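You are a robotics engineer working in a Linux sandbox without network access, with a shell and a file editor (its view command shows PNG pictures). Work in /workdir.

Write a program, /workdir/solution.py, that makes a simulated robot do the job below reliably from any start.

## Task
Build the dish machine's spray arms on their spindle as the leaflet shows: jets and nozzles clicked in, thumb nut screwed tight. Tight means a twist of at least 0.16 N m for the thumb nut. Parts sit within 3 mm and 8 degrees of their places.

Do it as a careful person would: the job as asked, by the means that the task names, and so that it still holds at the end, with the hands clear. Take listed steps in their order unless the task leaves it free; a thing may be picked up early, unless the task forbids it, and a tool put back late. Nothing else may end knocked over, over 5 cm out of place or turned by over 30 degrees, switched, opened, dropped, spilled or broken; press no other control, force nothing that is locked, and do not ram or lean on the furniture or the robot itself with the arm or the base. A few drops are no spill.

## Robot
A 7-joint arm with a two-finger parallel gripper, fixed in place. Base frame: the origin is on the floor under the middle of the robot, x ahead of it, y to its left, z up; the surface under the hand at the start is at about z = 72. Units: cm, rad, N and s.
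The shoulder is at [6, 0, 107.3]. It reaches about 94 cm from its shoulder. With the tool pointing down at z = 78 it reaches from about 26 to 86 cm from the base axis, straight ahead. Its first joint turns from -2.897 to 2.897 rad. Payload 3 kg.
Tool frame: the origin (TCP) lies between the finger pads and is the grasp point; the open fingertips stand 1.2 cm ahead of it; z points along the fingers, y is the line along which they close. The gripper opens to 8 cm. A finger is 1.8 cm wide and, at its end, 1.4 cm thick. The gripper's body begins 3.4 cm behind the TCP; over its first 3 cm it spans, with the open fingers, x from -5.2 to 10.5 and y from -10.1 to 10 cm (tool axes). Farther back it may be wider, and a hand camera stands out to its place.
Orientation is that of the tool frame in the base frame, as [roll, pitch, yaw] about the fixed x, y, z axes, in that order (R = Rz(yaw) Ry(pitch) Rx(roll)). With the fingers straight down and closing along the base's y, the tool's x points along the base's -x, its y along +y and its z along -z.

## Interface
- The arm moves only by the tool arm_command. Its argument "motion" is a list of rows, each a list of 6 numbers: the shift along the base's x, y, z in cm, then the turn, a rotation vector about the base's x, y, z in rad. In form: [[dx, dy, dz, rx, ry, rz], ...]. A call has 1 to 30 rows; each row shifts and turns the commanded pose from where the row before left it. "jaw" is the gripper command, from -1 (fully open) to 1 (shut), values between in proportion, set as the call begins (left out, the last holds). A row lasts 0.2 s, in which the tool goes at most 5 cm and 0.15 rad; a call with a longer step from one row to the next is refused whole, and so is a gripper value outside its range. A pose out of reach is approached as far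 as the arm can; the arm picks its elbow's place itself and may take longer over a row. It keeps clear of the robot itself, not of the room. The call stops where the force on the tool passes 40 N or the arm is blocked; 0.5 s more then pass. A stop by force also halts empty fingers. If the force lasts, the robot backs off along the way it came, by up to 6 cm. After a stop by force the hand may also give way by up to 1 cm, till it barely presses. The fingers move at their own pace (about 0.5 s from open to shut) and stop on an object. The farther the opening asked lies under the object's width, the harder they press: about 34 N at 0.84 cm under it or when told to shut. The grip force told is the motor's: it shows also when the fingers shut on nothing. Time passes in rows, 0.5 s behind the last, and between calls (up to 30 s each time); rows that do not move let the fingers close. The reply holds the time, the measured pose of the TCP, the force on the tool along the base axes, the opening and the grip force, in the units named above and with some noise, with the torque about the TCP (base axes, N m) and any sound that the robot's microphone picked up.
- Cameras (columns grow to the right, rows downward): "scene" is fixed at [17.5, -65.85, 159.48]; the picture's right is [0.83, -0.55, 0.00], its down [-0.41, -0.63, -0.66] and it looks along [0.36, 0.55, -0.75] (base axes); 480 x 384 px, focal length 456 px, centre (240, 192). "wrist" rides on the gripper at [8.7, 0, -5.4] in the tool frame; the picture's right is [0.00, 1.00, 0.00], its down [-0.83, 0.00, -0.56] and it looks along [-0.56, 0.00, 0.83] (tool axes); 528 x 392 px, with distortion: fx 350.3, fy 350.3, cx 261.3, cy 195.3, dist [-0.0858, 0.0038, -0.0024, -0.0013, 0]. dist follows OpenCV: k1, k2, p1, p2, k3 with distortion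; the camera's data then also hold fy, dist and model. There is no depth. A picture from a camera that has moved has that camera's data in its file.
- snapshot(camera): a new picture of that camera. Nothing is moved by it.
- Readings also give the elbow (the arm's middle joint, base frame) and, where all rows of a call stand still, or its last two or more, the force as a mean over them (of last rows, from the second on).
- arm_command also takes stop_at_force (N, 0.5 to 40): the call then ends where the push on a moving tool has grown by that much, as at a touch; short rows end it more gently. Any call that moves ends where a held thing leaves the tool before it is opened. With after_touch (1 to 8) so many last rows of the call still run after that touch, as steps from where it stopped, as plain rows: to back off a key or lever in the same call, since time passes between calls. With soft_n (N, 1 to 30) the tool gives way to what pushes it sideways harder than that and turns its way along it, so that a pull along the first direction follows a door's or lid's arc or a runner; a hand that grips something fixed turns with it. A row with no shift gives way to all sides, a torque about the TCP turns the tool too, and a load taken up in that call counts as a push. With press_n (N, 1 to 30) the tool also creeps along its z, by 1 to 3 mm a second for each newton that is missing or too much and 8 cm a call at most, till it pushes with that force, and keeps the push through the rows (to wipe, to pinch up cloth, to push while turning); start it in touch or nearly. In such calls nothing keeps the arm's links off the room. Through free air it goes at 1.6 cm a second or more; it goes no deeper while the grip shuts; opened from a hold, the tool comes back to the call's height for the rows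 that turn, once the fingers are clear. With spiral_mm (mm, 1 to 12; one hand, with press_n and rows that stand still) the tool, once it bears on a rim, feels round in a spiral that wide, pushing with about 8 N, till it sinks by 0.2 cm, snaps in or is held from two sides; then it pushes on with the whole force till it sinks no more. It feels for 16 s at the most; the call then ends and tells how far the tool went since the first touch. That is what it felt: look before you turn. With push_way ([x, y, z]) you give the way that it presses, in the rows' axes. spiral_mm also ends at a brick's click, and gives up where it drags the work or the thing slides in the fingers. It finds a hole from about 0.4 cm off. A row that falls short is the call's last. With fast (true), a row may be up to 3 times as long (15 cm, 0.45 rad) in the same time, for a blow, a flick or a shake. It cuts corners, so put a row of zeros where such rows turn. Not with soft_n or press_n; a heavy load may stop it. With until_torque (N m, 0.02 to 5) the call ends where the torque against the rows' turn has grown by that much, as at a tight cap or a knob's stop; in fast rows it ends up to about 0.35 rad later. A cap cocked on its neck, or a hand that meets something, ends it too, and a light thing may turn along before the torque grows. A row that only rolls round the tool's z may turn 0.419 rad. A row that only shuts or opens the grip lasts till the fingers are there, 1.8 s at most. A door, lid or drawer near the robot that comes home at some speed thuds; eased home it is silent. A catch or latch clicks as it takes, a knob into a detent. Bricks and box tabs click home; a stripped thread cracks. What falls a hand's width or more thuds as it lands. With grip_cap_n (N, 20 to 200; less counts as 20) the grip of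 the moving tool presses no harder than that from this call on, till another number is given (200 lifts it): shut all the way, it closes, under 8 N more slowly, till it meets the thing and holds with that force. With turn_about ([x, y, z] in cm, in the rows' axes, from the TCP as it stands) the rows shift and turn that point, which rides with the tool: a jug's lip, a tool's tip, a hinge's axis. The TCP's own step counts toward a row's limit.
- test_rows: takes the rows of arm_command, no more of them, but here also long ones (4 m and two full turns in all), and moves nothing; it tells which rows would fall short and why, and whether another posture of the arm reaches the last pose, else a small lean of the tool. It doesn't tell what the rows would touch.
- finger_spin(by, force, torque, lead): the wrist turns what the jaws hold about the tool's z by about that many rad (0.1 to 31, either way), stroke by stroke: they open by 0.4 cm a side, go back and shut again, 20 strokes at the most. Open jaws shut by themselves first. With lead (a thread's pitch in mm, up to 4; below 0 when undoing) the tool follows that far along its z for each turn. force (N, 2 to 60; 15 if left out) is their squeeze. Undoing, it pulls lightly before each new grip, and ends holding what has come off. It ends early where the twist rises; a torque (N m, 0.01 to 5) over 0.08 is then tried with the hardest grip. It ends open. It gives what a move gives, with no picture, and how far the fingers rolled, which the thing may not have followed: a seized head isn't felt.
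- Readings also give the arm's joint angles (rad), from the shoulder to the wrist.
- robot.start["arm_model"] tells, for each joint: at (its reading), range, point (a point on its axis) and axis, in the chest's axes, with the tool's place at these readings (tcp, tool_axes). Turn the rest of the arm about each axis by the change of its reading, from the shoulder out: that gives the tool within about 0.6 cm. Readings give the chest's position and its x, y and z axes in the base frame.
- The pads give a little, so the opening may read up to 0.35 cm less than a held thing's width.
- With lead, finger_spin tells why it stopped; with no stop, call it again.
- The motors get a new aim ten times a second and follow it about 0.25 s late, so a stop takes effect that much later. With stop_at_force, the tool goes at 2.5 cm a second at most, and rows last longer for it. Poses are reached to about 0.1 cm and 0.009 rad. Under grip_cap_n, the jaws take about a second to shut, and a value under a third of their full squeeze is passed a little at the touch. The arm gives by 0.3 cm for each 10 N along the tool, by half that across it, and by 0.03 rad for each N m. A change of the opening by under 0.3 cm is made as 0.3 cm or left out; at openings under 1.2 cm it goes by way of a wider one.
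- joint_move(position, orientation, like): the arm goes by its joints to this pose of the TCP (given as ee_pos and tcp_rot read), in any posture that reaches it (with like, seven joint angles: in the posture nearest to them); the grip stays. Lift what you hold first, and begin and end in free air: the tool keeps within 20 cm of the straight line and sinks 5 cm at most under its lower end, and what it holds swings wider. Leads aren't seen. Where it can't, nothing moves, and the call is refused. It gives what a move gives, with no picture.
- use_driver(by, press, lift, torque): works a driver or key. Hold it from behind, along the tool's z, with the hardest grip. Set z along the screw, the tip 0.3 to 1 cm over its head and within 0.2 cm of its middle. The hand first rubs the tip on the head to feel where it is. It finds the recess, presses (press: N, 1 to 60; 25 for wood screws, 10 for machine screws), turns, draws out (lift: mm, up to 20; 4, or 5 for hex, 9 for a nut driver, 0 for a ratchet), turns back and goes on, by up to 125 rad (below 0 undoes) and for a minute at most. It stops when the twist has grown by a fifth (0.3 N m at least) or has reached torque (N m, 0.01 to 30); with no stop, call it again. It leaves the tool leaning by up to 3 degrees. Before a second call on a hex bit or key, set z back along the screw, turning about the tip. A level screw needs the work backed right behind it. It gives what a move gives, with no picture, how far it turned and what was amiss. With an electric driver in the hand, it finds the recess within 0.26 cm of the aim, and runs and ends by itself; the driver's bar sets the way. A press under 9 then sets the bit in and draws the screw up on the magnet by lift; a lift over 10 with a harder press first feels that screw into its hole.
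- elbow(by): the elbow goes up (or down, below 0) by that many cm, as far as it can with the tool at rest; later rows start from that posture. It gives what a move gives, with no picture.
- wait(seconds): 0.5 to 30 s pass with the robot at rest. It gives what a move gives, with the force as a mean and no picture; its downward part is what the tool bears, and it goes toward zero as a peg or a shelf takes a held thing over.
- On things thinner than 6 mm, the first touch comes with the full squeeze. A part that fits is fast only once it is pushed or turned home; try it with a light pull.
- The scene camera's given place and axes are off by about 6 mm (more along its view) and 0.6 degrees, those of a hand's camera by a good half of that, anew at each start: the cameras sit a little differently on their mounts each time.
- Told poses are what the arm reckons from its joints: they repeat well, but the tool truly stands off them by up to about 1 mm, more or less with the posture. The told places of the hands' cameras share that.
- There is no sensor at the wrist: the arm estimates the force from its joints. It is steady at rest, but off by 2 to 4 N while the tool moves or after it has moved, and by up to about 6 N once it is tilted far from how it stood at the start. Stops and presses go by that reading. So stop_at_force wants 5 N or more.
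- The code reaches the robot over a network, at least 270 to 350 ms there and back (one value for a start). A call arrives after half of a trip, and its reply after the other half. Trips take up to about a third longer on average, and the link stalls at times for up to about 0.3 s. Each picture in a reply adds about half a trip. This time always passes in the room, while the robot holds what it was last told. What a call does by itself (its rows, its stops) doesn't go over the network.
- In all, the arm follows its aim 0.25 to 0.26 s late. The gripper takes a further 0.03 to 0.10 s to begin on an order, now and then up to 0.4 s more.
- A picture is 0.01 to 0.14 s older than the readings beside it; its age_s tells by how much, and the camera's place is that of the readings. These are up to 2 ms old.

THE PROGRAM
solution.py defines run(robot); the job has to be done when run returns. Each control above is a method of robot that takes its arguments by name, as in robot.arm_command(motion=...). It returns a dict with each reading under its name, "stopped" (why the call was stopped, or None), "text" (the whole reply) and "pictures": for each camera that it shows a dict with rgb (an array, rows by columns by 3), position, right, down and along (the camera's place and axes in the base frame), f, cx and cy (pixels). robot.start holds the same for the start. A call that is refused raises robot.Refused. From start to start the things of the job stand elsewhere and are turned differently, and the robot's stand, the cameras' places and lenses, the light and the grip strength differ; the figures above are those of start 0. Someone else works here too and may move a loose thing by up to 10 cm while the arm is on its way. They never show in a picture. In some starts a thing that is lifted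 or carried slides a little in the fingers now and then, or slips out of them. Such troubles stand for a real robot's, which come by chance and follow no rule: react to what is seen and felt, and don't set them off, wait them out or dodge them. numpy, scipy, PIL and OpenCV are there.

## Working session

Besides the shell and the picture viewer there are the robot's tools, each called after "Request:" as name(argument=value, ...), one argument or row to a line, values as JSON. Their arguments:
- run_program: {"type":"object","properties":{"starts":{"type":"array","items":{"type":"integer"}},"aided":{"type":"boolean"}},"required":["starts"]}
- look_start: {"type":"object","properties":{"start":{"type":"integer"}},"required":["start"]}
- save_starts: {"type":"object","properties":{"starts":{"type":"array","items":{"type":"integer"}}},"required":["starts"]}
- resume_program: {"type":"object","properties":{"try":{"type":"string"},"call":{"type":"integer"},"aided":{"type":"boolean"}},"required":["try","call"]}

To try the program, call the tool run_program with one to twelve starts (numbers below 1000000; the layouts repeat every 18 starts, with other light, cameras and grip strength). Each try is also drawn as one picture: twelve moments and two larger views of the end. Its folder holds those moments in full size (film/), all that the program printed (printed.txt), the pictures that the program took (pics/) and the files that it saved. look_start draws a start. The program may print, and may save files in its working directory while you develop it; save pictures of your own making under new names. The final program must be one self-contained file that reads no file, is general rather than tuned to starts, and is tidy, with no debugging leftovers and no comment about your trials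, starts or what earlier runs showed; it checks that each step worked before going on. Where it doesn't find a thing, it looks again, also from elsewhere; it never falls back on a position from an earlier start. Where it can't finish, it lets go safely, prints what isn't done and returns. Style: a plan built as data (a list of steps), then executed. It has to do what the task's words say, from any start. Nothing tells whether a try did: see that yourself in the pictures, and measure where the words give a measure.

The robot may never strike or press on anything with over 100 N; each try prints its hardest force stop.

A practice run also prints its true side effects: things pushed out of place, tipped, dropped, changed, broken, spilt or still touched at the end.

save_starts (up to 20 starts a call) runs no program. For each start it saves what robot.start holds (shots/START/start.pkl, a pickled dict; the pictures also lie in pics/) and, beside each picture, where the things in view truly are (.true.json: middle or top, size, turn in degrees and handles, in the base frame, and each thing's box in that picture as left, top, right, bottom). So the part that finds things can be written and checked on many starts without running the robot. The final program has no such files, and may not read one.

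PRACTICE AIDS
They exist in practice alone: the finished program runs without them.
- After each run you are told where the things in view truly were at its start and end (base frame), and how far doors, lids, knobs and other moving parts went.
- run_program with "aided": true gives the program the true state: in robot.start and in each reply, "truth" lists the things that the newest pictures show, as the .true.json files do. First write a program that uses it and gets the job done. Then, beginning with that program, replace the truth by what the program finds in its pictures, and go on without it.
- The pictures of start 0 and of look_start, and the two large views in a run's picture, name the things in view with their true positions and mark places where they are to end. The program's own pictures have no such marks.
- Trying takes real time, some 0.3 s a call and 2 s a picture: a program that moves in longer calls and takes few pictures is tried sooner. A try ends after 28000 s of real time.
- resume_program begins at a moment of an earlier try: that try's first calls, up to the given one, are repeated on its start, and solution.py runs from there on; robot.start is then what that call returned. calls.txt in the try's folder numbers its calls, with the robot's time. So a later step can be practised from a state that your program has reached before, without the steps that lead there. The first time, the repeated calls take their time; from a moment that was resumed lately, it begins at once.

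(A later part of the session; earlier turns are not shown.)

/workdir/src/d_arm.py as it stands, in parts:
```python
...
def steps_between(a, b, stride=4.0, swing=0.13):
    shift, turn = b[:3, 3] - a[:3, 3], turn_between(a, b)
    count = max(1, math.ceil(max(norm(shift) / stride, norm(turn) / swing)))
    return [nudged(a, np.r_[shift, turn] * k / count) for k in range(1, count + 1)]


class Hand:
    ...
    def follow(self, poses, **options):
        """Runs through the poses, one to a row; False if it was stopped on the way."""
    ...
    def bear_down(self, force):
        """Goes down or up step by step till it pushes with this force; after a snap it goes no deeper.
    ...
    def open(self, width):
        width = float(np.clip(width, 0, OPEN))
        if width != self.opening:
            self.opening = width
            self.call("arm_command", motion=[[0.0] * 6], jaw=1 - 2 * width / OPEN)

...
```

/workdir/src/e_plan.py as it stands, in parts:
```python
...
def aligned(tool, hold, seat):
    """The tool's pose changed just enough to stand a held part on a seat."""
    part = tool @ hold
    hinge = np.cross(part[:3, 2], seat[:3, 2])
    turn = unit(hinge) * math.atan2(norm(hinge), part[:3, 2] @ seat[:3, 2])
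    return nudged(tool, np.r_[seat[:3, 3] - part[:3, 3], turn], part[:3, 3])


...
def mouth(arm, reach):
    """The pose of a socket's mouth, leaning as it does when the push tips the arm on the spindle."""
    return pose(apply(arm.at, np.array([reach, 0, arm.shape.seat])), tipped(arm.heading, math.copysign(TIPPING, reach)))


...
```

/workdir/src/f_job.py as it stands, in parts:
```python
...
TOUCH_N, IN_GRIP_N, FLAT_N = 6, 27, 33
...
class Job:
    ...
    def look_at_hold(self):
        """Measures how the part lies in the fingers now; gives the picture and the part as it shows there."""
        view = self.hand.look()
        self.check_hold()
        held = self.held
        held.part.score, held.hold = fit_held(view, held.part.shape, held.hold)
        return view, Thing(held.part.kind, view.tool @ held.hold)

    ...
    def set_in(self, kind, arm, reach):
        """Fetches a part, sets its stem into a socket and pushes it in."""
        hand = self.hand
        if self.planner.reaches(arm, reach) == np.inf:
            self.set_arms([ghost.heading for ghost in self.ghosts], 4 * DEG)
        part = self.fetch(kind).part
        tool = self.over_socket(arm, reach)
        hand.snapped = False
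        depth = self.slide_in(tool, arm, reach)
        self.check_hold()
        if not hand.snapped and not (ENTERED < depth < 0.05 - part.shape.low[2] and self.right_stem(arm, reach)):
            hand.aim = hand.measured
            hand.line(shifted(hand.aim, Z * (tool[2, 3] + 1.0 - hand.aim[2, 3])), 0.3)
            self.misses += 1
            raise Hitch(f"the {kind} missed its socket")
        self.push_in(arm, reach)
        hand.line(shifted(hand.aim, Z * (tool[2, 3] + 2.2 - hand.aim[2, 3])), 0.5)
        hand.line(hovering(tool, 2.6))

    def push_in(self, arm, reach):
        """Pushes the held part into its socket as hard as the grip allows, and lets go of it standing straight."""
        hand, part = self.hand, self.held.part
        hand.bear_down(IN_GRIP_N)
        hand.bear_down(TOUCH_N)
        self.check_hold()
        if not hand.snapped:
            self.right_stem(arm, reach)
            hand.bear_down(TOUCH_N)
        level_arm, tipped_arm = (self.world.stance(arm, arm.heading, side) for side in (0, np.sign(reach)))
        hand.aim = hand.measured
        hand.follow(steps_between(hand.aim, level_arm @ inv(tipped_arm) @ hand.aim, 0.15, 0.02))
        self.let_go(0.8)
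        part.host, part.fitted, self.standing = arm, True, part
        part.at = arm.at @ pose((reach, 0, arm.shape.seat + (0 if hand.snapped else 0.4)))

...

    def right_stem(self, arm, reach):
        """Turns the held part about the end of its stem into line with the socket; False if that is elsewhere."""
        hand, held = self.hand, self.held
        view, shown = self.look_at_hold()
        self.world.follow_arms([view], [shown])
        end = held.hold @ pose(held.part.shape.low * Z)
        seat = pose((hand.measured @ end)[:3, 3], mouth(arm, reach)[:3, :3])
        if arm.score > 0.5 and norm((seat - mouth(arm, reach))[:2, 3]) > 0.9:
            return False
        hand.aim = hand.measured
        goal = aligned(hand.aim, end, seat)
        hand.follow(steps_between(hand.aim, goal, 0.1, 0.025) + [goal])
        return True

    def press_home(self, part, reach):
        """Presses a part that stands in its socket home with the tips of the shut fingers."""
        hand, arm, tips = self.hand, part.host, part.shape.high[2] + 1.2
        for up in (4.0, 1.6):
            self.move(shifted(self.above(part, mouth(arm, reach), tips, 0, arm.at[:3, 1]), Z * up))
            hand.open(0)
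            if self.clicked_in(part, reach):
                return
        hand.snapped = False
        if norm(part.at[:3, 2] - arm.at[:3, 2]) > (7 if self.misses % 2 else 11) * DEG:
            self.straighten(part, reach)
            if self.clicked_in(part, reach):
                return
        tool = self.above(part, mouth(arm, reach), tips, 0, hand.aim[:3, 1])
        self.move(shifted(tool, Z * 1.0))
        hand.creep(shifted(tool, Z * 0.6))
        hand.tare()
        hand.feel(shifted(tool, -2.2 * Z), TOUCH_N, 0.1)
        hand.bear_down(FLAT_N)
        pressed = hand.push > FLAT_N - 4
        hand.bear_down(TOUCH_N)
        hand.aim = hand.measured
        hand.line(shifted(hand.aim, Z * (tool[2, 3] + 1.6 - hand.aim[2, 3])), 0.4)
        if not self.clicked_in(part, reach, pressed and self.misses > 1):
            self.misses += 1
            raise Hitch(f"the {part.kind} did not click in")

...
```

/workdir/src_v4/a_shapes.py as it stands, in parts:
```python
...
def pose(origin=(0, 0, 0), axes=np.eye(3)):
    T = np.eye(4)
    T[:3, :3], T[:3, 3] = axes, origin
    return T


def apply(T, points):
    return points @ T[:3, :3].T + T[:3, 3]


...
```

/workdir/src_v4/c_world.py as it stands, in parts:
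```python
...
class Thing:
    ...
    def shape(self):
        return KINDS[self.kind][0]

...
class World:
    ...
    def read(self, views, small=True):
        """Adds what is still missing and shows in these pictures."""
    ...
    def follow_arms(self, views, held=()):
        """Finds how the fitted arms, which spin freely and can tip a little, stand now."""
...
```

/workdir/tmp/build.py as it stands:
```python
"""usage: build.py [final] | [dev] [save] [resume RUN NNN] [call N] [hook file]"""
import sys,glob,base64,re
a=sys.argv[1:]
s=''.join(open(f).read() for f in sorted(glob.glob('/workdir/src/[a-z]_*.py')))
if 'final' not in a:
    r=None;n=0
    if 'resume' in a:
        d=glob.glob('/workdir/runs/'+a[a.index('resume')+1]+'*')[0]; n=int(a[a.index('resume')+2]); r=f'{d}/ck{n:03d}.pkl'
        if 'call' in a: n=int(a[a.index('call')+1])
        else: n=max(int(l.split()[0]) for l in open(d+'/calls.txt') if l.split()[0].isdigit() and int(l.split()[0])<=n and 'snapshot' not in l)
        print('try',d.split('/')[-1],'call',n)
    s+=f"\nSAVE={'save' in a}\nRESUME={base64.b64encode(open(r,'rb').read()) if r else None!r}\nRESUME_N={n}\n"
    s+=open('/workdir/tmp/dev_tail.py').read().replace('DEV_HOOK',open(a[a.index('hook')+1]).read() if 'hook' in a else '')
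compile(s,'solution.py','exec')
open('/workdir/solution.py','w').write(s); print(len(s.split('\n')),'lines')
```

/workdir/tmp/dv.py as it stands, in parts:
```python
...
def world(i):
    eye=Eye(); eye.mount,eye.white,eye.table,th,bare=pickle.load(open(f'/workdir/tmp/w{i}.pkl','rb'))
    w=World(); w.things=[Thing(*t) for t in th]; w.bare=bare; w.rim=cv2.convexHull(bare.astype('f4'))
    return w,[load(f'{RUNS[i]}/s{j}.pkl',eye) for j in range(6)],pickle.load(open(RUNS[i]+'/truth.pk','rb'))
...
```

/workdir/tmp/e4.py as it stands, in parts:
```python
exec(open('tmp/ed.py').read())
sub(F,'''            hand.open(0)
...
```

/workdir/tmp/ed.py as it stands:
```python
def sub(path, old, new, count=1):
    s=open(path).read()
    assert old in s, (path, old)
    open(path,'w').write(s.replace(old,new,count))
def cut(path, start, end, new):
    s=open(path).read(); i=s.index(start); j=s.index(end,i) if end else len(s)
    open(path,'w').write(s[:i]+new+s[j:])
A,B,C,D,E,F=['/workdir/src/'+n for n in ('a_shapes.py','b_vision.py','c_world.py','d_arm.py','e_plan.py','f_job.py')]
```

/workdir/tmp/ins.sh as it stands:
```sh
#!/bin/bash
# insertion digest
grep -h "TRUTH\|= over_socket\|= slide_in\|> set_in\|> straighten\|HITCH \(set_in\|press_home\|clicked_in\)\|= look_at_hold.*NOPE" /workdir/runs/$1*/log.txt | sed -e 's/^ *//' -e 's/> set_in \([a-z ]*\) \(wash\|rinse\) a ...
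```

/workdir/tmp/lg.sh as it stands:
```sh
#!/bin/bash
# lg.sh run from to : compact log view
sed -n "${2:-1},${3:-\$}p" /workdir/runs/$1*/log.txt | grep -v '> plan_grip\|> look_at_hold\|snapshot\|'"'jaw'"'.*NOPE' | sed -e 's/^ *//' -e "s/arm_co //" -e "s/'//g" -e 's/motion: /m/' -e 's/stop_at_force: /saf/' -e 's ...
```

```bash
cd /workdir && cat > tmp/e5.py <<'EOF'
exec(open('tmp/ed.py').read())
sub(F,'''        if not hand.snapped:
            self.right_stem(arm, reach)
            hand.bear_down(TOUCH_N)
        level_arm''','''        level_arm''')
sub(F,'''and self.right_stem(arm, reach)):''','''and self.at_socket(arm, reach)):''')
sub(F,'''        hand, part = self.hand, self.held.part
        hand.bear_down(IN_GRIP_N)
''','''        hand, part = self.hand, self.held.part
        if not hand.snapped:
            self.right_stem(arm, reach)
        hand.bear_down(IN_GRIP_N)
''')
sub(F,'''        hand.bear_down(TOUCH_N)
        self.right_stem(arm, reach)
        self.push_in(arm, reach)
''','''        hand.bear_down(TOUCH_N)
        self.push_in(arm, reach)
''')
cut(F,'    def right_stem(self','    def press_home(','''    def at_socket(self, arm, reach):
        """False if a picture shows the held part's stem to be elsewhere than at the socket."""
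        view, shown = self.look_at_hold()
        self.world.follow_arms([view], [shown])
        end = apply(shown.at, shown.shape.low * Z)
        return arm.score < 0.5 or norm((end - mouth(arm, reach)[:3, 3])[:2]) < 0.9

    def right_stem(self, arm, reach):
        """Turns the held part about the end of its stem into line with the socket."""
        hand, held = self.hand, self.held
        hand.aim, end = hand.measured, held.hold @ pose(held.part.shape.low * Z)
        goal = aligned(hand.aim, end, pose((hand.aim @ end)[:3, 3], mouth(arm, reach)[:3, :3]))
        hand.follow(steps_between(hand.aim, goal, 0.1, 0.025) + [goal])

''')
sub(F,"and lets go of it standing straight.","and lets go of it gently.")
EOF
python tmp/e5.py && python tmp/undef.py | grep -v "unused local"; python tmp/build.py save
```

```text
unused globals {'RESUME_N', 'run', 'RESUME', 'SAVE'}
unused methods []
long lines [942, 986, 1472, 2253]
2394 lines
```

Request:
run_program(
  starts=[198,202],
  aided=true,
)

```text
start 198: the program ran to its end; ended at 1716 s after 716 calls; force stops 0; side effects: none; picture: runs/035_start198/film.png
truly, at the start (base frame, cm): arm bearing middle [52.3, 11.9, 72.5], turned 104.0 degrees; wash arm middle [76.1, 16.5, 73.2], turned -74.0 degrees; arm spacer middle [71.1, -13.4, 73.4], turned 20.0 degrees; rinse arm middle [79.2, -28.4, 73.0], turned -82.0 degrees; thrust washer middle [65.8, -40.5, 74.8], turned -92.0 degrees; red jet middle [59.2, -0.4, 73.0], turned 99.0 degrees; blue jet middle [69.6, -17.7, 73.0], turned -134.0 degrees; blue jet middle [51.2, -6.9, 73.0], turned 3.0 degrees; red jet middle [37.7, 20.1, 73.0], turned 179.0 degrees; rinse nozzle middle [82.7, -10.7, 72.7], turned -169.0 degrees; rinse nozzle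 middle [51.7, -25.4, 72.7], turned 150.0 degrees; rinse nozzle middle [55.8, -46.4, 72.7], turned 25.0 degrees; rinse nozzle middle [69.4, -48.0, 72.7], turned 120.0 degrees; thumb nut middle [86.5, -31.5, 72.8], turned -93.0 degrees; jet rack middle [60.8, 21.8, 73.2], turned -97.0 degrees
truly, at the end (base frame, cm): wash arm middle [66.6, -6.0, 77.7], turned -90.0 degrees; arm spacer middle [66.6, -6.0, 80.0], turned 88.0 degrees; rinse arm middle [66.5, -6.0, 82.1], turned -1.0 degrees; thrust washer middle [66.5, -6.0, 83.3], turned 16.0 degrees; red jet middle [66.5, 6.5, 78.6], turned 12.0 degrees; blue jet middle [66.5, 0.5, 78.6], turned -180.0 degrees; blue jet middle [66.6, -12.5, 78.6], turned 140.0 degrees; red jet middle [66.6, -18.5, 78.6], turned -165.0 degrees; rinse nozzle middle [71.9, -6.1, 82.9], turned -87.0 degrees; rinse nozzle middle [61.0, -5.9, 82.9], turned -84.0 degrees; rinse nozzle middle [77.4, -6.2, 82.9], turned -59.0 degrees; rinse nozzle middle [55.4, -5.8, 82.9], turned 112.0 degrees; thumb nut middle [66.5, -6.0, 84.4], turned -20.0 degrees; jet rack middle [60.8, 21.8, 73.2], turned -97.0 degrees; spray arm leaflet middle [96.4, -2.0, 85.3], turned -88.0 degrees; nozzle rack middle [63.1, -36.4, 73.3], turned -92.0 degrees
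fourth nozzle in the rinse arm: the socket for the nozzle is out of reach
thumb nut screwed tight: the nut is not where it was
thumb nut screwed tight: there is no clear way for the hand
The spray arms are built.

start 202: the program ran to its end; ended at 1717 s after 778 calls; force stops 0; side effects: none; picture: runs/035_start202/film.png
truly, at the start (base frame, cm): arm bearing middle [56.8, 21.1, 74.4], turned 101.0 degrees; wash arm middle [68.5, 20.0, 73.2], turned -90.0 degrees; arm spacer middle [51.5, -5.0, 73.1], turned 7.0 degrees; rinse arm middle [69.6, -42.7, 73.0], turned -102.0 degrees; thrust washer middle [60.2, -38.3, 74.8], turned -88.0 degrees; red jet middle [76.0, 14.8, 73.0], turned 166.0 degrees; blue jet middle [42.1, 11.6, 73.0], turned -48.0 degrees; blue jet middle [44.4, 24.8, 73.0], turned -64.0 degrees; red jet middle [77.0, -6.1, 73.0], turned 13.0 degrees; rinse nozzle middle [50.5, 3.1, 72.7], turned 129.0 degrees; rinse nozzle middle [65.3, -5.7, 73.3], turned 131.0 degrees; rinse nozzle middle [48.6, -41.1, 72.7], turned 179.0 degrees; rinse nozzle middle [50.5, -24.8, 72.7], turned 164.0 degrees; thumb nut middle [52.0, -32.1, 74.7], turned 40.0 degrees; jet rack middle [58.5, 18.1, 73.2], turned -90.0 degrees
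truly, at the end (base frame, cm): wash arm middle [61.6, -6.0, 77.7], turned -91.0 degrees; arm spacer middle [61.5, -6.0, 80.0], turned 54.0 degrees; rinse arm middle [61.5, -6.1, 82.1], turned -179.0 degrees; thrust washer middle [61.5, -6.0, 83.3], turned -91.0 degrees; red jet middle [61.7, 6.5, 78.6], turned 90.0 degrees; blue jet middle [61.6, 0.5, 78.6], turned 179.0 degrees; blue jet middle [61.5, -12.5, 78.6], turned -179.0 degrees; red jet middle [61.4, -18.5, 78.6], turned -114.0 degrees; rinse nozzle middle [56.0, -6.2, 82.9], turned 79.0 degrees; rinse nozzle middle [50.5, -6.2, 82.9], turned -137.0 degrees; rinse nozzle middle [67.0, -6.0, 82.9], turned 82.0 degrees; rinse nozzle middle [72.5, -5.9, 82.9], turned 74.0 degrees; thumb nut middle [61.5, -6.0, 84.4], turned 86.0 degrees; nozzle rack middle [57.4, -34.2, 73.3], turned -91.0 degrees; spray arm leaflet middle [91.8, -4.7, 85.3], turned -91.0 degrees; jet rack middle [58.5, 18.1, 73.2], turned -90.0 degrees
spacer on the spindle: the spacer is not where it was
spacer on the spindle: the spacer is not where it was
spacer on the spindle: the spacer is not where it was
spacer on the spindle: the spacer is not where it was
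The spray arms are built.
```

View /workdir/runs/035_start198/film.png

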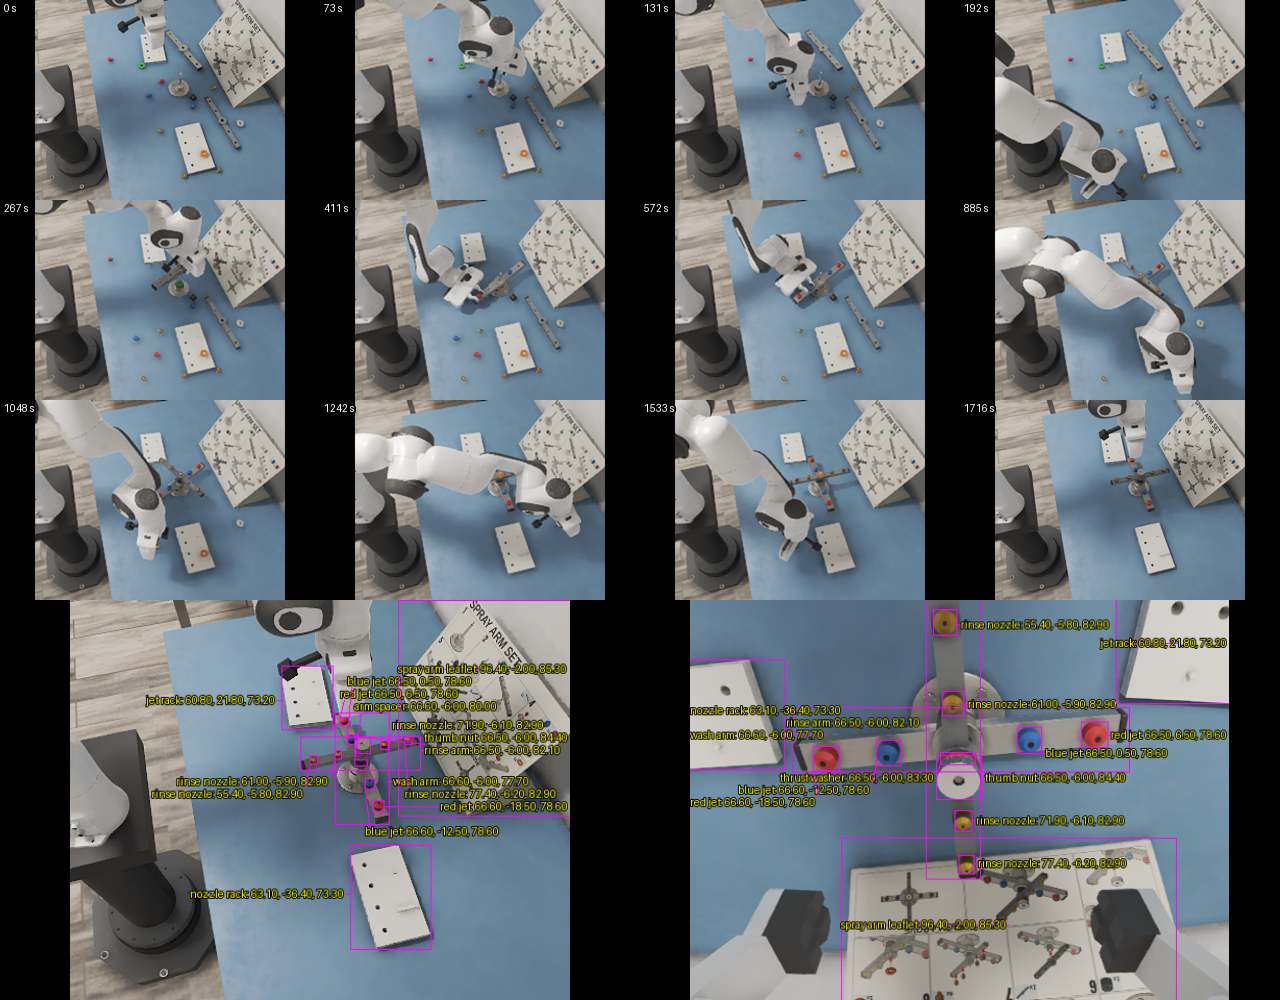

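```bash
cd /workdir && for r in 035_start198 035_start202; do bash tmp/ins.sh $r | grep ">>\|bear_down [23]\|HITCH\|straight\|clicked_in False" | cut -c1-110; echo; done
```

```text
>> blue jet 6.5
push_in bear_down 27 t4 a4 y-156 r6.58 tan0.03 in0.94 SNAP F21 7 16 21
>> red jet -12.5
push_in bear_down 27 t4 a4 y-154 r12.52 tan-0.10 in1.02 SNAP F24 10 20 24
>> red jet 12.5
push_in bear_down 27 t4 a4 y-155 r12.48 tan0.03 in1.03 SNAP F23 7 12 18 23
>> blue jet -6.5
push_in bear_down 27 t4 a4 y-154 r6.53 tan-0.07 in0.94 SNAP F15 10 15
>> nozzle 5.5
push_in bear_down 27 t4 a5 y-65 r5.55 tan0.06 in0.81 SNAP F14 11 15 14
>> nozzle -11.0
push_in bear_down 27 t6 a5 y-64 r11.00 tan-0.03 in0.83 SNAP F11 8 11 11
>> nozzle 11.0
push_in bear_down 27 t9 a6 y-63 r11.09 tan-0.04 in0.76 SNAP F11 9 12 11
>> nozzle -5.5
!! HITCH set_in the socket for the nozzle is out of reach
>> nozzle -5.5
push_in bear_down 27 t5 a5 y-63 r5.50 tan0.00 in0.81 SNAP F10 7 12 10

>> blue jet 6.5
push_in bear_down 27 t4 a4 y-50 r6.53 tan0.00 in0.94 SNAP F17 9 17
>> red jet -12.5
push_in bear_down 27 t4 a4 y-50 r12.57 tan-0.11 in1.02 SNAP F22 5 11 18 22
>> red jet 12.5
push_in bear_down 27 t4 a4 y-51 r12.52 tan-0.11 in0.92 SNAP F18 8 18
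>> blue jet -6.5
push_in bear_down 27 t4 a4 y-51 r6.54 tan-0.02 in0.94 SNAP F22 8 17 22
>> nozzle 5.5
push_in bear_down 27 t4 a5 y-140 r5.53 tan0.06 in0.81 SNAP F11 9 14 11
>> nozzle -11.0
push_in bear_down 27 t8 a6 y-141 r11.09 tan0.03 in0.66 F28 8 12 15 16 23 28
= clicked_in False in=0.44 lean r-1 t-1 s=0.82 t1 a0 y-141 r10.89 tan-0.06 in0.47 
= clicked_in False in=0.37 lean r2 t-0 s=0.80 t1 a0 y-141 r10.89 tan-0.06 in0.47 
= clicked_in False in=0.36 lean r3 t-1 s=0.81 t1 a0 y-141 r10.89 tan-0.06 in0.47 
press_home bear_down 33 t4 a4 y-141 r11.03 tan-0.05 in0.70 SNAP F8 6 8
>> nozzle 11.0
push_in bear_down 27 t7 a6 y-143 r11.04 tan0.19 in0.56 F27 8 12 16 17 23 25 27
= clicked_in False in=0.27 lean r-7 t12 s=0.82 t15 a0 y-142 r10.81 tan0.19 in0.27 
= clicked_in False in=0.40 lean r-5 t12 s=0.79 t15 a0 y-142 r10.81 tan0.19 in0.27 
= clicked_in False in=0.35 lean r-7 t12 s=0.80 t15 a0 y-142 r10.81 tan0.19 in0.27 
> straighten nozzle@[69.95 0.69 83.22] tilt=13 s=0.80 | err=[ 0.05 -0.11 -0.18] ttilt=15 tyaw=111.0 11.0
straighten feel 8 t15 a0 y-142 r10.81 tan0.19 in0.27 F-3 
straighten bear_down 6 t15 a5 y-142 r10.79 tan0.33 in0.15 F5 0 2 2 3 3 5
push_in bear_down 27 t3 a6 y-142 r10.98 tan-0.08 in0.67 F27 9 12 16 18 23 27
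= clicked_in False in=0.48 lean r-5 t3 s=0.83 t3 a0 y-142 r10.82 tan0.05 in0.67 
press_home bear_down 33 t4 a5 y-142 r11.04 tan0.00 in0.83 SNAP F10 6 10
>> nozzle -5.5
push_in bear_down 27 t5 a5 y-142 r5.54 tan0.11 in0.81 SNAP F14 10 16 14
```

```bash
cd /workdir && L=runs/035_start202/log.txt; a=$(grep -n "===== step 9" $L | head -1 | cut -d: -f1); b=$(grep -n "===== step 10" $L | head -1 | cut -d: -f1); W=200 bash tmp/lg.sh 035_start202 $a $b | grep -v "^#\|follow_arms\|HITCH \(thread\|take\)" | head -50; grep -n "spacer@" $L | head -3 | cut -c1-200; grep -n "def recognise" -A22 src/c_world.py
```

```text
===== step 9 spacer on the spindle after call 309 cpu=136
> thread spacer
> take spacer@[51.55 -5.16 72.96] tilt=1 s=0.86 | err=[ 0.05 -0.16 -0.14] ttilt=0 tyaw=7.0
= plan_grip [51.41 -5.37 73.64] head=-120 pitch=-25 o=[-0.53 0. 1.72] pitch=-24.9 y=-0.00 c=1.7 w=2.8 op=4.3 (1.7s)
= recognise True spacer@[51.48 -5.15 72.96] tilt=1 s=0.77 | err=[-0.02 -0.15 -0.14] ttilt=0 tyaw=7.0 (0.3s)
= plan_grip [51.37 -5.34 73.59] head=-120 pitch=-25 o=[-0.51 0. 1.67] pitch=-23.6 y=-0.00 c=1.6 w=2.8 op=4.3 (1.1s)
= recognise False spacer@[51.48 -5.15 72.96] tilt=1 s=0.77 | err=[-1.62 -8.55 -0.14] ttilt=0 tyaw=15.0 (0.5s)
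spacer on the spindle: the spacer is not where it was
> recover
===== step 9 spacer on the spindle after call 315 cpu=140
> thread spacer
> _read
= _read [spacer] (2.7s)
> _read
= _read [] (5.4s)
> take spacer@[53.24 3.27 72.97] tilt=0 s=0.63 | err=[ 0.14 -0.13 -0.13] ttilt=0 tyaw=15.0
= plan_grip None (0.0s)
> study spacer@[53.24 3.27 72.97] tilt=0 s=0.63 | err=[ 0.14 -0.13 -0.13] ttilt=0 tyaw=15.0
= recognise False spacer@[53.24 3.27 72.97] tilt=0 s=0.63 | err=[ 0.14 -0.13 -0.13] ttilt=0 tyaw=15.0 (0.0s)
!! HITCH study the spacer is not where it was
spacer on the spindle: the spacer is not where it was
> recover
===== step 9 spacer on the spindle after call 337 cpu=150
> thread spacer
> _read
= _read [] (2.2s)
> take spacer@[53.25 3.26 73.03] tilt=1 s=0.71 | err=[ 0.15 -0.14 -0.07] ttilt=0 tyaw=15.0
= plan_grip None (0.0s)
> study spacer@[53.25 3.26 73.03] tilt=1 s=0.71 | err=[ 0.15 -0.14 -0.07] ttilt=0 tyaw=15.0
= recognise False spacer@[53.25 3.26 73.03] tilt=1 s=0.71 | err=[ 0.15 -0.14 -0.07] ttilt=0 tyaw=15.0 (0.0s)
!! HITCH study the spacer is not where it was
spacer on the spindle: the spacer is not where it was
> recover
===== step 9 spacer on the spindle after call 350 cpu=154
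> thread spacer
> _read
= _read [] (3.1s)
> take spacer@[53.23 3.24 73.04] tilt=2 s=0.72 | err=[ 0.13 -0.16 -0.06] ttilt=0 tyaw=15.0
= plan_grip None (0.0s)
> study spacer@[53.23 3.24 73.04] tilt=2 s=0.72 | err=[ 0.13 -0.16 -0.06] ttilt=0 tyaw=15.0
= recognise False spacer@[53.23 3.24 73.04] tilt=2 s=0.72 | err=[ 0.13 -0.16 -0.06] ttilt=0 tyaw=15.0 (0.0s)
!! HITCH study the spacer is not where it was
spacer on the spindle: the spacer is not where it was
> recover
===== step 9 spacer on the spindle after call 361 cpu=158
> thread spacer
> _read
= _read [spacer] (2.7s)
> _read
= _read [] (4.0s)
31:spacer@[51.55 -5.16 72.96] tilt=1 s=0.86 | err=[ 0.05 -0.16 -0.14] ttilt=0 tyaw=7.0
541:  > take spacer@[51.55 -5.16 72.96] tilt=1 s=0.86 | err=[ 0.05 -0.16 -0.14] ttilt=0 tyaw=7.0
547:    = recognise True spacer@[51.48 -5.15 72.96] tilt=1 s=0.77 | err=[-0.02 -0.15 -0.14] ttilt=0 tyaw=7.0 (0.3s)
239:    def recognise(self, thing, views):
240-        """Sets a loose thing's pose by new pictures; False if they don't show it where it was."""
241-        views = [view.without(self.fitted()) for view in views]
242-        if thing.small:
243-            found = self.identify(views, thing.kind, thing.middle, thing.at)
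244-        else:
245-            at = fit(views, thing.shape, thing.at, [1, 1, 0.1, 0.01, 0.01, 0.1], ROUGH[1:] + FINE, thing.colour)
246-            found = Thing(thing.kind, at, edge_score(views, thing.shape, at))
247-        if found is None or found.score < self.SURE or norm(found.middle - thing.middle) > 2.5:
248-            return False
249-        thing.at, thing.score = found.at, found.score
250-        return True
251-
252-    def follow_arms(self, views, held=()):
253-        """Finds how the fitted arms, which spin freely and can tip a little, stand now."""
254-        centre = self.one("spindle").at[:3, 3]
255-        views = [view.without(held) for view in views if view.frames(view.project(centre[None] + 7 * Z), -150)[0]]
256-        for arm in sorted(self.arms() if views else [], key=lambda thing: -thing.rest):
257-            above = [thing for thing in self.fitted() if thing.at[2, 3] > arm.at[2, 3] + 0.1]
258-            clear = [view.without(above) for view in views]
259-
260-            def refined(headings):
261-                fits = [fit(clear, arm.shape, self.stance(arm, heading, side), [0.1, 0.1, 0.08, 0.006, 0.006, 0.1],
```

```bash
cd /workdir && L=runs/035_start198/log.txt; a=$(grep -n "===== step 17" $L | head -1 | cut -d: -f1); W=200 bash tmp/lg.sh 035_start198 $a | grep -v "^#.*gap=[0-9.]* $\|follow_arms\|HITCH \(screw\)" | head -90
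```

```text
===== step 17 thumb nut screwed tight after call 567 cpu=166
> screw
> take nut@[ 68.26 -47.8 73.08] tilt=53 s=0.33 | err=[-18.24 -16.3 0.28] ttilt=180 tyaw=-93.0
= plan_grip [ 68.27 -47.87 73.68] head=97 pitch=-10 o=[-0.89 -0. 0.94] pitch=-62.9 y=-0.00 c=1.3 w=3.4 op=4.9 (1.5s)
> study nut@[ 68.26 -47.8 73.08] tilt=53 s=0.33 | err=[-18.24 -16.3 0.28] ttilt=180 tyaw=-93.0
= recognise False nut@[ 68.26 -47.8 73.08] tilt=53 s=0.33 | err=[-18.24 -16.3 0.28] ttilt=180 tyaw=-93.0 (1.3s)
!! HITCH study the nut is not where it was
!! HITCH take the nut is not where it was
thumb nut screwed tight: the nut is not where it was
> recover
===== step 17 thumb nut screwed tight after call 574 cpu=170
> screw
> _read
= _read [] (12.1s)
> take nut@[ 86.53 -31.64 72.78] tilt=179 s=0.77 | err=[ 0.03 -0.14 -0.02] ttilt=180 tyaw=-93.0
= plan_grip [ 86.51 -31.63 73.6 ] head=-15 pitch=30 o=[-0.03 -0. 0.05] pitch=-148.6 y=0.00 c=6.8 w=3.4 op=4.9 (1.6s)
> study nut@[ 86.53 -31.64 72.78] tilt=179 s=0.77 | err=[ 0.03 -0.14 -0.02] ttilt=180 tyaw=-93.0
= recognise True nut@[ 86.5 -31.62 72.46] tilt=1 s=0.75 | err=[ 0. -0.12 -0.34] ttilt=180 tyaw=-93.0 (1.0s)
= plan_grip [ 86.5 -31.63 73.62] head=165 pitch=-35 o=[-1.15 0. 1.59] pitch=-35.9 y=0.00 c=1.5 w=3.4 op=4.9 (1.5s)
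= recognise True nut@[ 86.44 -31.58 72.71] tilt=175 s=0.77 | err=[-0.06 -0.08 -0.09] ttilt=180 tyaw=-93.0 (0.4s)
= plan_grip [ 86.25 -31.52 73.69] head=160 pitch=-45 o=[0.06 0. 0.31] pitch=130.5 y=-0.00 c=7.5 w=3.4 op=4.9 (1.4s)
#592 joint_ {position: array([ 52.6 , -19.22, 108. ]), like: array([-0.18, -0.32, -0.28, 2.73, -0.3 , -0.06, -2.95]), orientation: array([-3.11, -0.79, -0.38])} p=[52.56, -19.19, 108.03] F=[0.3, -2.4,
!! HITCH take there is no clear way for the hand
thumb nut screwed tight: there is no clear way for the hand
> recover
===== step 17 thumb nut screwed tight after call 592 cpu=192
> screw
> take nut@[ 86.44 -31.58 72.71] tilt=175 s=0.77 | err=[-0.06 -0.08 -0.09] ttilt=180 tyaw=-93.0
= plan_grip [ 86.25 -31.52 73.69] head=160 pitch=-45 o=[0.06 0. 0.31] pitch=130.5 y=-0.00 c=7.1 w=3.4 op=4.9 (1.3s)
= recognise True nut@[ 86.48 -31.59 72.71] tilt=179 s=0.81 | err=[-0.02 -0.09 -0.09] ttilt=180 tyaw=-93.0 (0.4s)
= plan_grip [ 86.35 -31.57 73.65] head=165 pitch=-40 o=[0.01 0. 0.19] pitch=140.3 y=-0.00 c=11.2 w=3.4 op=4.9 (1.5s)
= recognise True nut@[ 86.46 -31.6 72.56] tilt=179 s=0.73 | err=[-0.04 -0.1 -0.24] ttilt=180 tyaw=-93.0 (0.6s)
= plan_grip [ 86.32 -31.57 73.63] head=165 pitch=-40 o=[-0.07 0. 0.31] pitch=140.7 y=-0.00 c=11.3 w=3.4 op=4.9 (1.4s)
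= look_at_hold o=[-0.05 -0. 0.33] pitch=140.3 y=0.00 nut@[ 86.43 -31.6 77.57] tilt=179 s=0.73 | err=[-0.07 -0.1 -0.23] ttilt=180 tyaw=-93.0 (0.2s)
> lay
= spot [ 48. -32. 73.94] head=90 pitch=-40 (1.5s)
= look_at_hold o=[-0.05 -0. 0.33] pitch=140.0 y=0.00 nut@[ 48.05 -32.08 76.85] tilt=180 s=0.81 | err=[-0.05 0.02 -0.25] ttilt=179 tyaw=-167.0 (0.2s)
> take nut@[ 48. -32.19 72.8 ] tilt=180 s=0.81 | err=[-0.1 -0.09 -4.3 ] ttilt=179 tyaw=-167.0
= plan_grip [ 48.03 -32.14 73.61] head=60 pitch=30 o=[ 0.06 0. -0.03] pitch=-150.0 y=0.00 c=7.0 w=3.4 op=4.9 (1.3s)
> study nut@[ 48. -32.19 72.8 ] tilt=180 s=0.81 | err=[-0.1 -0.09 -4.3 ] ttilt=179 tyaw=-167.0
= recognise True nut@[ 48.08 -32.3 72.82] tilt=180 s=0.75 (0.9s)
= plan_grip [ 48.08 -32.24 73.63] head=90 pitch=30 o=[ 0.06 -0. -0.03] pitch=-150.3 y=-0.00 c=7.0 w=3.4 op=4.9 (1.4s)
= recognise True nut@[ 48.07 -32.15 72.69] tilt=180 s=0.68 (0.4s)
= plan_grip [ 48.08 -32.08 73.63] head=90 pitch=30 o=[0.13 0. 0.09] pitch=-150.2 y=-0.00 c=7.3 w=3.4 op=4.9 (1.3s)
= recognise True nut@[ 48.06 -32.22 72.76] tilt=180 s=0.66 (0.7s)
= plan_grip [ 48.07 -32.19 73.62] head=90 pitch=30 o=[0.05 0. 0.04] pitch=-149.5 y=0.00 c=7.0 w=3.4 op=4.9 (1.4s)
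= look_at_hold o=[ 0.08 -0. 0.08] pitch=-147.4 y=0.00 nut@[ 48.16 -32.28 77.74] tilt=178 s=0.52 | err=[-0.04 0.02 -0.06] ttilt=180 tyaw=-168.0 (0.2s)
> lay
= spot [ 48. -32. 73.84] head=-60 pitch=-52 (1.1s)
= look_at_hold o=[ 0.08 -0. 0.08] pitch=-147.4 y=-0.00 nut@[ 47.71 -31.27 77.81] tilt=95 s=0.50 | err=[ 0.01 -0.07 -0.09] ttilt=98 tyaw=32.0 (0.2s)
> take nut@[ 47.63 -31.22 73.67] tilt=90 s=0.50 | err=[-0.07 -0.02 -4.23] ttilt=98 tyaw=32.0
= plan_grip [ 47.41 -30.87 73.89] head=120 pitch=-45 o=[0.71 0. 1.01] pitch=45.0 y=-0.00 c=1.6 w=3.4 op=4.9 (1.2s)
> study nut@[ 47.63 -31.22 73.67] tilt=90 s=0.50 | err=[-0.07 -0.02 -4.23] ttilt=98 tyaw=32.0
= recognise True nut@[ 47.56 -31.59 73.75] tilt=89 s=0.67 | err=[-0.04 -0.09 0.05] ttilt=90 tyaw=31.0 (0.9s)
= plan_grip [ 47.35 -31.24 73.98] head=121 pitch=-45 o=[0.69 0. 1.03] pitch=43.5 y=0.00 c=1.6 w=3.4 op=4.9 (1.1s)
= recognise True nut@[ 47.54 -31.5 73.75] tilt=87 s=0.49 | err=[-0.06 0. 0.05] ttilt=90 tyaw=31.0 (0.3s)
= plan_grip [ 47.31 -31.12 74.21] head=121 pitch=-45 o=[ 0.53 -0. 1.22] pitch=42.0 y=0.00 c=1.6 w=3.4 op=4.9 (1.4s)
= recognise True nut@[ 47.68 -31.4 73.85] tilt=86 s=0.46 | err=[0.08 0.1 0.15] ttilt=90 tyaw=31.0 (0.6s)
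= plan_grip [ 47.47 -31.04 74.09] head=121 pitch=-45 o=[ 0.66 -0. 1.06] pitch=41.0 y=0.00 c=1.6 w=3.4 op=4.9 (1.4s)
= look_at_hold o=[ 0.59 -0. 1.12] pitch=41.5 y=-0.00 nut@[ 47.7 -31.39 78.8 ] tilt=86 s=0.52 | err=[-0. 0.01 0.1 ] ttilt=90 tyaw=31.0 (0.2s)
> lay
= spot [ 48. -31. 73.58] head=90 pitch=24 (0.4s)
= look_at_hold o=[ 0.56 -0. 1.22] pitch=45.1 y=0.00 nut@[ 48.06 -30.81 77.01] tilt=21 s=0.67 | err=[-0.04 -0.01 0.01] ttilt=21 tyaw=-11.0 (0.2s)
> take nut@[ 48.04 -30.75 72.8 ] tilt=0 s=0.67 | err=[-0.06 0.05 -4.2 ] ttilt=21 tyaw=-11.0
= plan_grip [ 48.04 -30.76 73.36] head=135 pitch=-0 o=[ 0. -0. 1.36] pitch=0.0 y=-0.00 c=0.3 w=3.4 op=4.9 (0.4s)
> study nut@[ 48.04 -30.75 72.8 ] tilt=0 s=0.67 | err=[-0.06 0.05 -4.2 ] ttilt=21 tyaw=-11.0
= recognise True nut@[ 48.07 -31.11 72.83] tilt=2 s=0.79 | err=[-0.03 -0.01 0.03] ttilt=0 tyaw=-13.0 (1.0s)
= plan_grip [ 48.08 -31.12 73.45] head=-120 pitch=-0 o=[-0. -0. 1.42] pitch=-0.1 y=0.00 c=0.4 w=3.4 op=4.9 (0.3s)
= recognise True nut@[ 48.02 -31.2 72.69] tilt=1 s=0.77 | err=[-0.08 -0.1 -0.11] ttilt=0 tyaw=-13.0 (0.4s)
= plan_grip [ 48.01 -31.2 73.37] head=-120 pitch=-0 o=[0.02 0. 1.48] pitch=0.9 y=0.00 c=0.6 w=3.4 op=4.9 (0.3s)
= recognise True nut@[ 48.02 -31.2 72.74] tilt=0 s=0.81 | err=[-0.08 -0.1 -0.06] ttilt=0 tyaw=-13.0 (0.6s)
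= plan_grip [ 48.01 -31.2 73.36] head=-120 pitch=-0 o=[ 0.01 -0. 1.42] pitch=0.3 y=0.00 c=0.4 w=3.4 op=4.9 (0.3s)
= look_at_hold o=[ 0.05 -0. 1.38] pitch=0.6 y=0.00 nut@[ 48.02 -31.2 77.77] tilt=0 s=0.77 | err=[-0.08 -0.1 -0.03] ttilt=0 tyaw=-13.0 (0.2s)
> cross_arms
> set_arms 0.05235987755982989
> lay
= spot [ 48. -31. 73.43] head=-120 pitch=0 (0.4s)
= look_at_hold o=[ 0.04 -0. 1.38] pitch=0.6 y=0.00 nut@[ 48. -30.99 76.83] tilt=0 s=0.77 | err=[-0. -0.19 -0.07] ttilt=0 tyaw=-13.0 (0.2s)
> take nut@[ 48.07 -31. 72.8 ] tilt=0 s=0.77 | err=[-0.03 -0.1 0. ] ttilt=0 tyaw=-13.0
= plan_grip [ 48.06 -31. 73.36] head=-30 pitch=0 o=[-0. -0. 1.36] pitch=-0.0 y=-0.00 c=0.3 w=3.4 op=4.9 (0.3s)
> study nut@[ 48.07 -31. 72.8 ] tilt=0 s=0.77 | err=[-0.03 -0.1 0. ] ttilt=0 tyaw=-13.0
= recognise True nut@[ 48.11 -30.92 72.82] tilt=1 s=0.76 | err=[ 0.01 -0.02 0.02] ttilt=0 tyaw=-13.0 (1.0s)
= plan_grip [ 48.11 -30.91 73.44] head=135 pitch=0 o=[0.01 0. 1.42] pitch=0.3 y=-0.00 c=0.4 w=3.4 op=4.9 (0.4s)
= recognise True nut@[ 48.06 -30.86 72.67] tilt=1 s=0.78 | err=[-0.04 0.04 -0.13] ttilt=0 tyaw=-13.0 (0.4s)
= plan_grip [ 48.05 -30.85 73.35] head=135 pitch=-0 o=[0.01 0. 1.48] pitch=0.5 y=-0.00 c=0.5 w=3.4 op=4.9 (0.3s)
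= recognise True nut@[ 48.07 -30.85 72.73] tilt=0 s=0.71 | err=[-0.03 0.05 -0.07] ttilt=0 tyaw=-13.0 (0.7s)
= plan_grip [ 48.06 -30.85 73.35] head=135 pitch=-0 o=[ 0. -0. 1.42] pitch=0.3 y=0.00 c=0.4 w=3.4 op=4.9 (0.3s)
= look_at_hold o=[0.02 0. 1.35] pitch=0.7 y=-0.00 nut@[ 48. -30.88 77.78] tilt=1 s=0.72 | err=[0. 0.02 0.08] ttilt=0 tyaw=-13.0 (0.2s)
> over_tip
= look_at_hold o=[ 0.02 -0.01 1.35] pitch=0.8 y=-0.00 nut@[66.53 -6.08 87.68] tilt=0 s=0.70 | err=[-0.07 0.02 -0.02] ttilt=1 tyaw=-20.0 (0.2s)
```

```bash
cd /workdir && cat > tmp/fa.py <<'EOF'
import sys,re,glob
for r in sys.argv[1:]:
  for L in sorted(glob.glob(f'/workdir/runs/{r}*/log.txt')):
    n=0;tot=0;good=[]
    for l in open(L):
        m=re.match(r'\s*#(\d+)',l)
        if m: n=m.group(1)
        if '= follow_arms' in l:
            for k,s,y,ty in re.findall(r'(wash|rinse) arm s=(\S+) yaw=(\S+) \| err=\[[^]]*\] ttilt=\d+ tyaw=([-0-9.]+)',l):
                e=(float(y)-float(ty)+90)%180-90; tot+=1
                if abs(e)>3: print(L.split('/')[-2],'#'+n,k,'s',s,'err',round(e))
                else: good.append(float(s))
    import numpy as np
    print(L.split('/')[-2],tot,'good score pct',np.percentile(good,[1,5,25,50]).round(2))
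EOF
python tmp/fa.py 035 032 | head -70; grep -n "^NUT\|^BEARING\|^SPACER\|^WASHER" -A2 src/a_shapes.py; grep -n "def nearest_views" -A8 src/*.py;  grep -n "def edge_score" -A22 src/b_vision.py; grep -n "def agreement" -A12 src/b_vision.py
```

```text
035_start198 #234 wash s 0.43 err -63
035_start198 #236 wash s 0.43 err 33
035_start198 #644 rinse s 0.08 err -70
035_start198 #646 rinse s 0.08 err -70
035_start198 #667 rinse s 0.08 err -70
035_start198 #669 rinse s 0.08 err -70
035_start198 128 good score pct [0.08 0.08 0.13 0.66]
035_start202 126 good score pct [0.08 0.08 0.59 0.67]
032_start187 #652 rinse s 0.55 err -33
032_start187 163 good score pct [0.08 0.08 0.49 0.56]
032_start188 #124 wash s 0.43 err 88
032_start188 #126 wash s 0.08 err 88
032_start188 #276 wash s 0.35 err 34
032_start188 #278 wash s 0.24 err 34
032_start188 129 good score pct [0.08 0.08 0.58 0.65]
238:BEARING, SPACER, WASHER = ring(1.8, 1.0), ring(1.4, 2.2), ring(1.5, 0.4)
239:NUT = Shape(Lathe([(0.92, 0), (0.92, 0.4), (1.68, 0.4), (1.68, 1.6)], bore=0.45), band=(0.4, 1.6), width=3.4)
240-WASH_ARM = SprayArm(15, 3.0, 1.8, 2.4, 2.4, (6.5, 12.5), 0.6)
241-RINSE_ARM = SprayArm(13, 2.0, 1.4, 1.8, 2.0, (5.5, 11.0), 0.46)
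src/c_world.py:89:def nearest_views(views, point, count=4):
src/c_world.py-90-    """The pictures that show a small thing at this point whole, nearest first."""
src/c_world.py-91-    spread = point + 1.3 * np.array([X, -X, Y, -Y])
src/c_world.py-92-    showing = [view for view in views if view.shows(spread).all()]
src/c_world.py-93-    return sorted(showing, key=lambda view: norm(view.camera[:3, 3] - point))[:count]
src/c_world.py-94-
src/c_world.py-95-
src/c_world.py-96-def guesses(shape):
src/c_world.py-97-    """The ways in which a small part may have come to rest."""
215:def edge_score(views, shape, T):
216-    """The share of a shape's edges that the pictures show, from 0 to 1."""
217-    found = []
218-    for view in views:
219-        _, pixels, normals, _ = view.contour(shape, inv(view.camera) @ T)
220-        if len(pixels) > 3:
221-            offsets, contrast = view.search(pixels, normals, 2)
222-            found.extend(ramp(contrast, 3, 10) * np.exp(-(offsets / 1.3) ** 2))
223-    return sum(found) / (len(found) + 5)
224-
225-
226-def paint_score(views, shape, T, colour):
227-    """How well a shape's silhouette and the patch of its colour cover each other, from 0 to 1."""
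228-    ticks = np.linspace(-1.15, 1.15, 28) * shape.reach
229-    grid = np.stack(np.meshgrid(ticks, ticks), -1).reshape(-1, 2)
230-    grid, both, either = grid[norm(grid, axis=1) < ticks[-1]], 0, 1
231-    for view in views:
232-        local = inv(view.camera) @ T
233-        middle = apply(local, shape.middle)
234-        sideways = unit(np.cross(middle, Y))
235-        points = middle + grid @ np.array([sideways, unit(np.cross(middle, sideways))])
236-        pixels = view.pixels(points)
237-        seen = view.frames(pixels) & ~view.behind_fingers(points)
256:def agreement(views, shape, T, colour):
257-    """How well the pictures bear out a shape at a pose, from 0 to 1."""
258-    edges = edge_score(views, shape, T)
259-    if shape is NUT:
260-        return 0.75 * edges + 0.25 * bore_score(views, T)
261-    return edges if colour == "grey" else (edges + paint_score(views, shape, T, colour)) / 2
262-
263-
264-ROUGH = [(0.9, True), (0.6, True), (0.35, True)]
265-FINE = [(0.25, False), (0.15, False), (0.08, False), (0.06, False)]
266-
267-
268-def fit(views, shape, T, slack, passes, colour=None, pivot=None):
```

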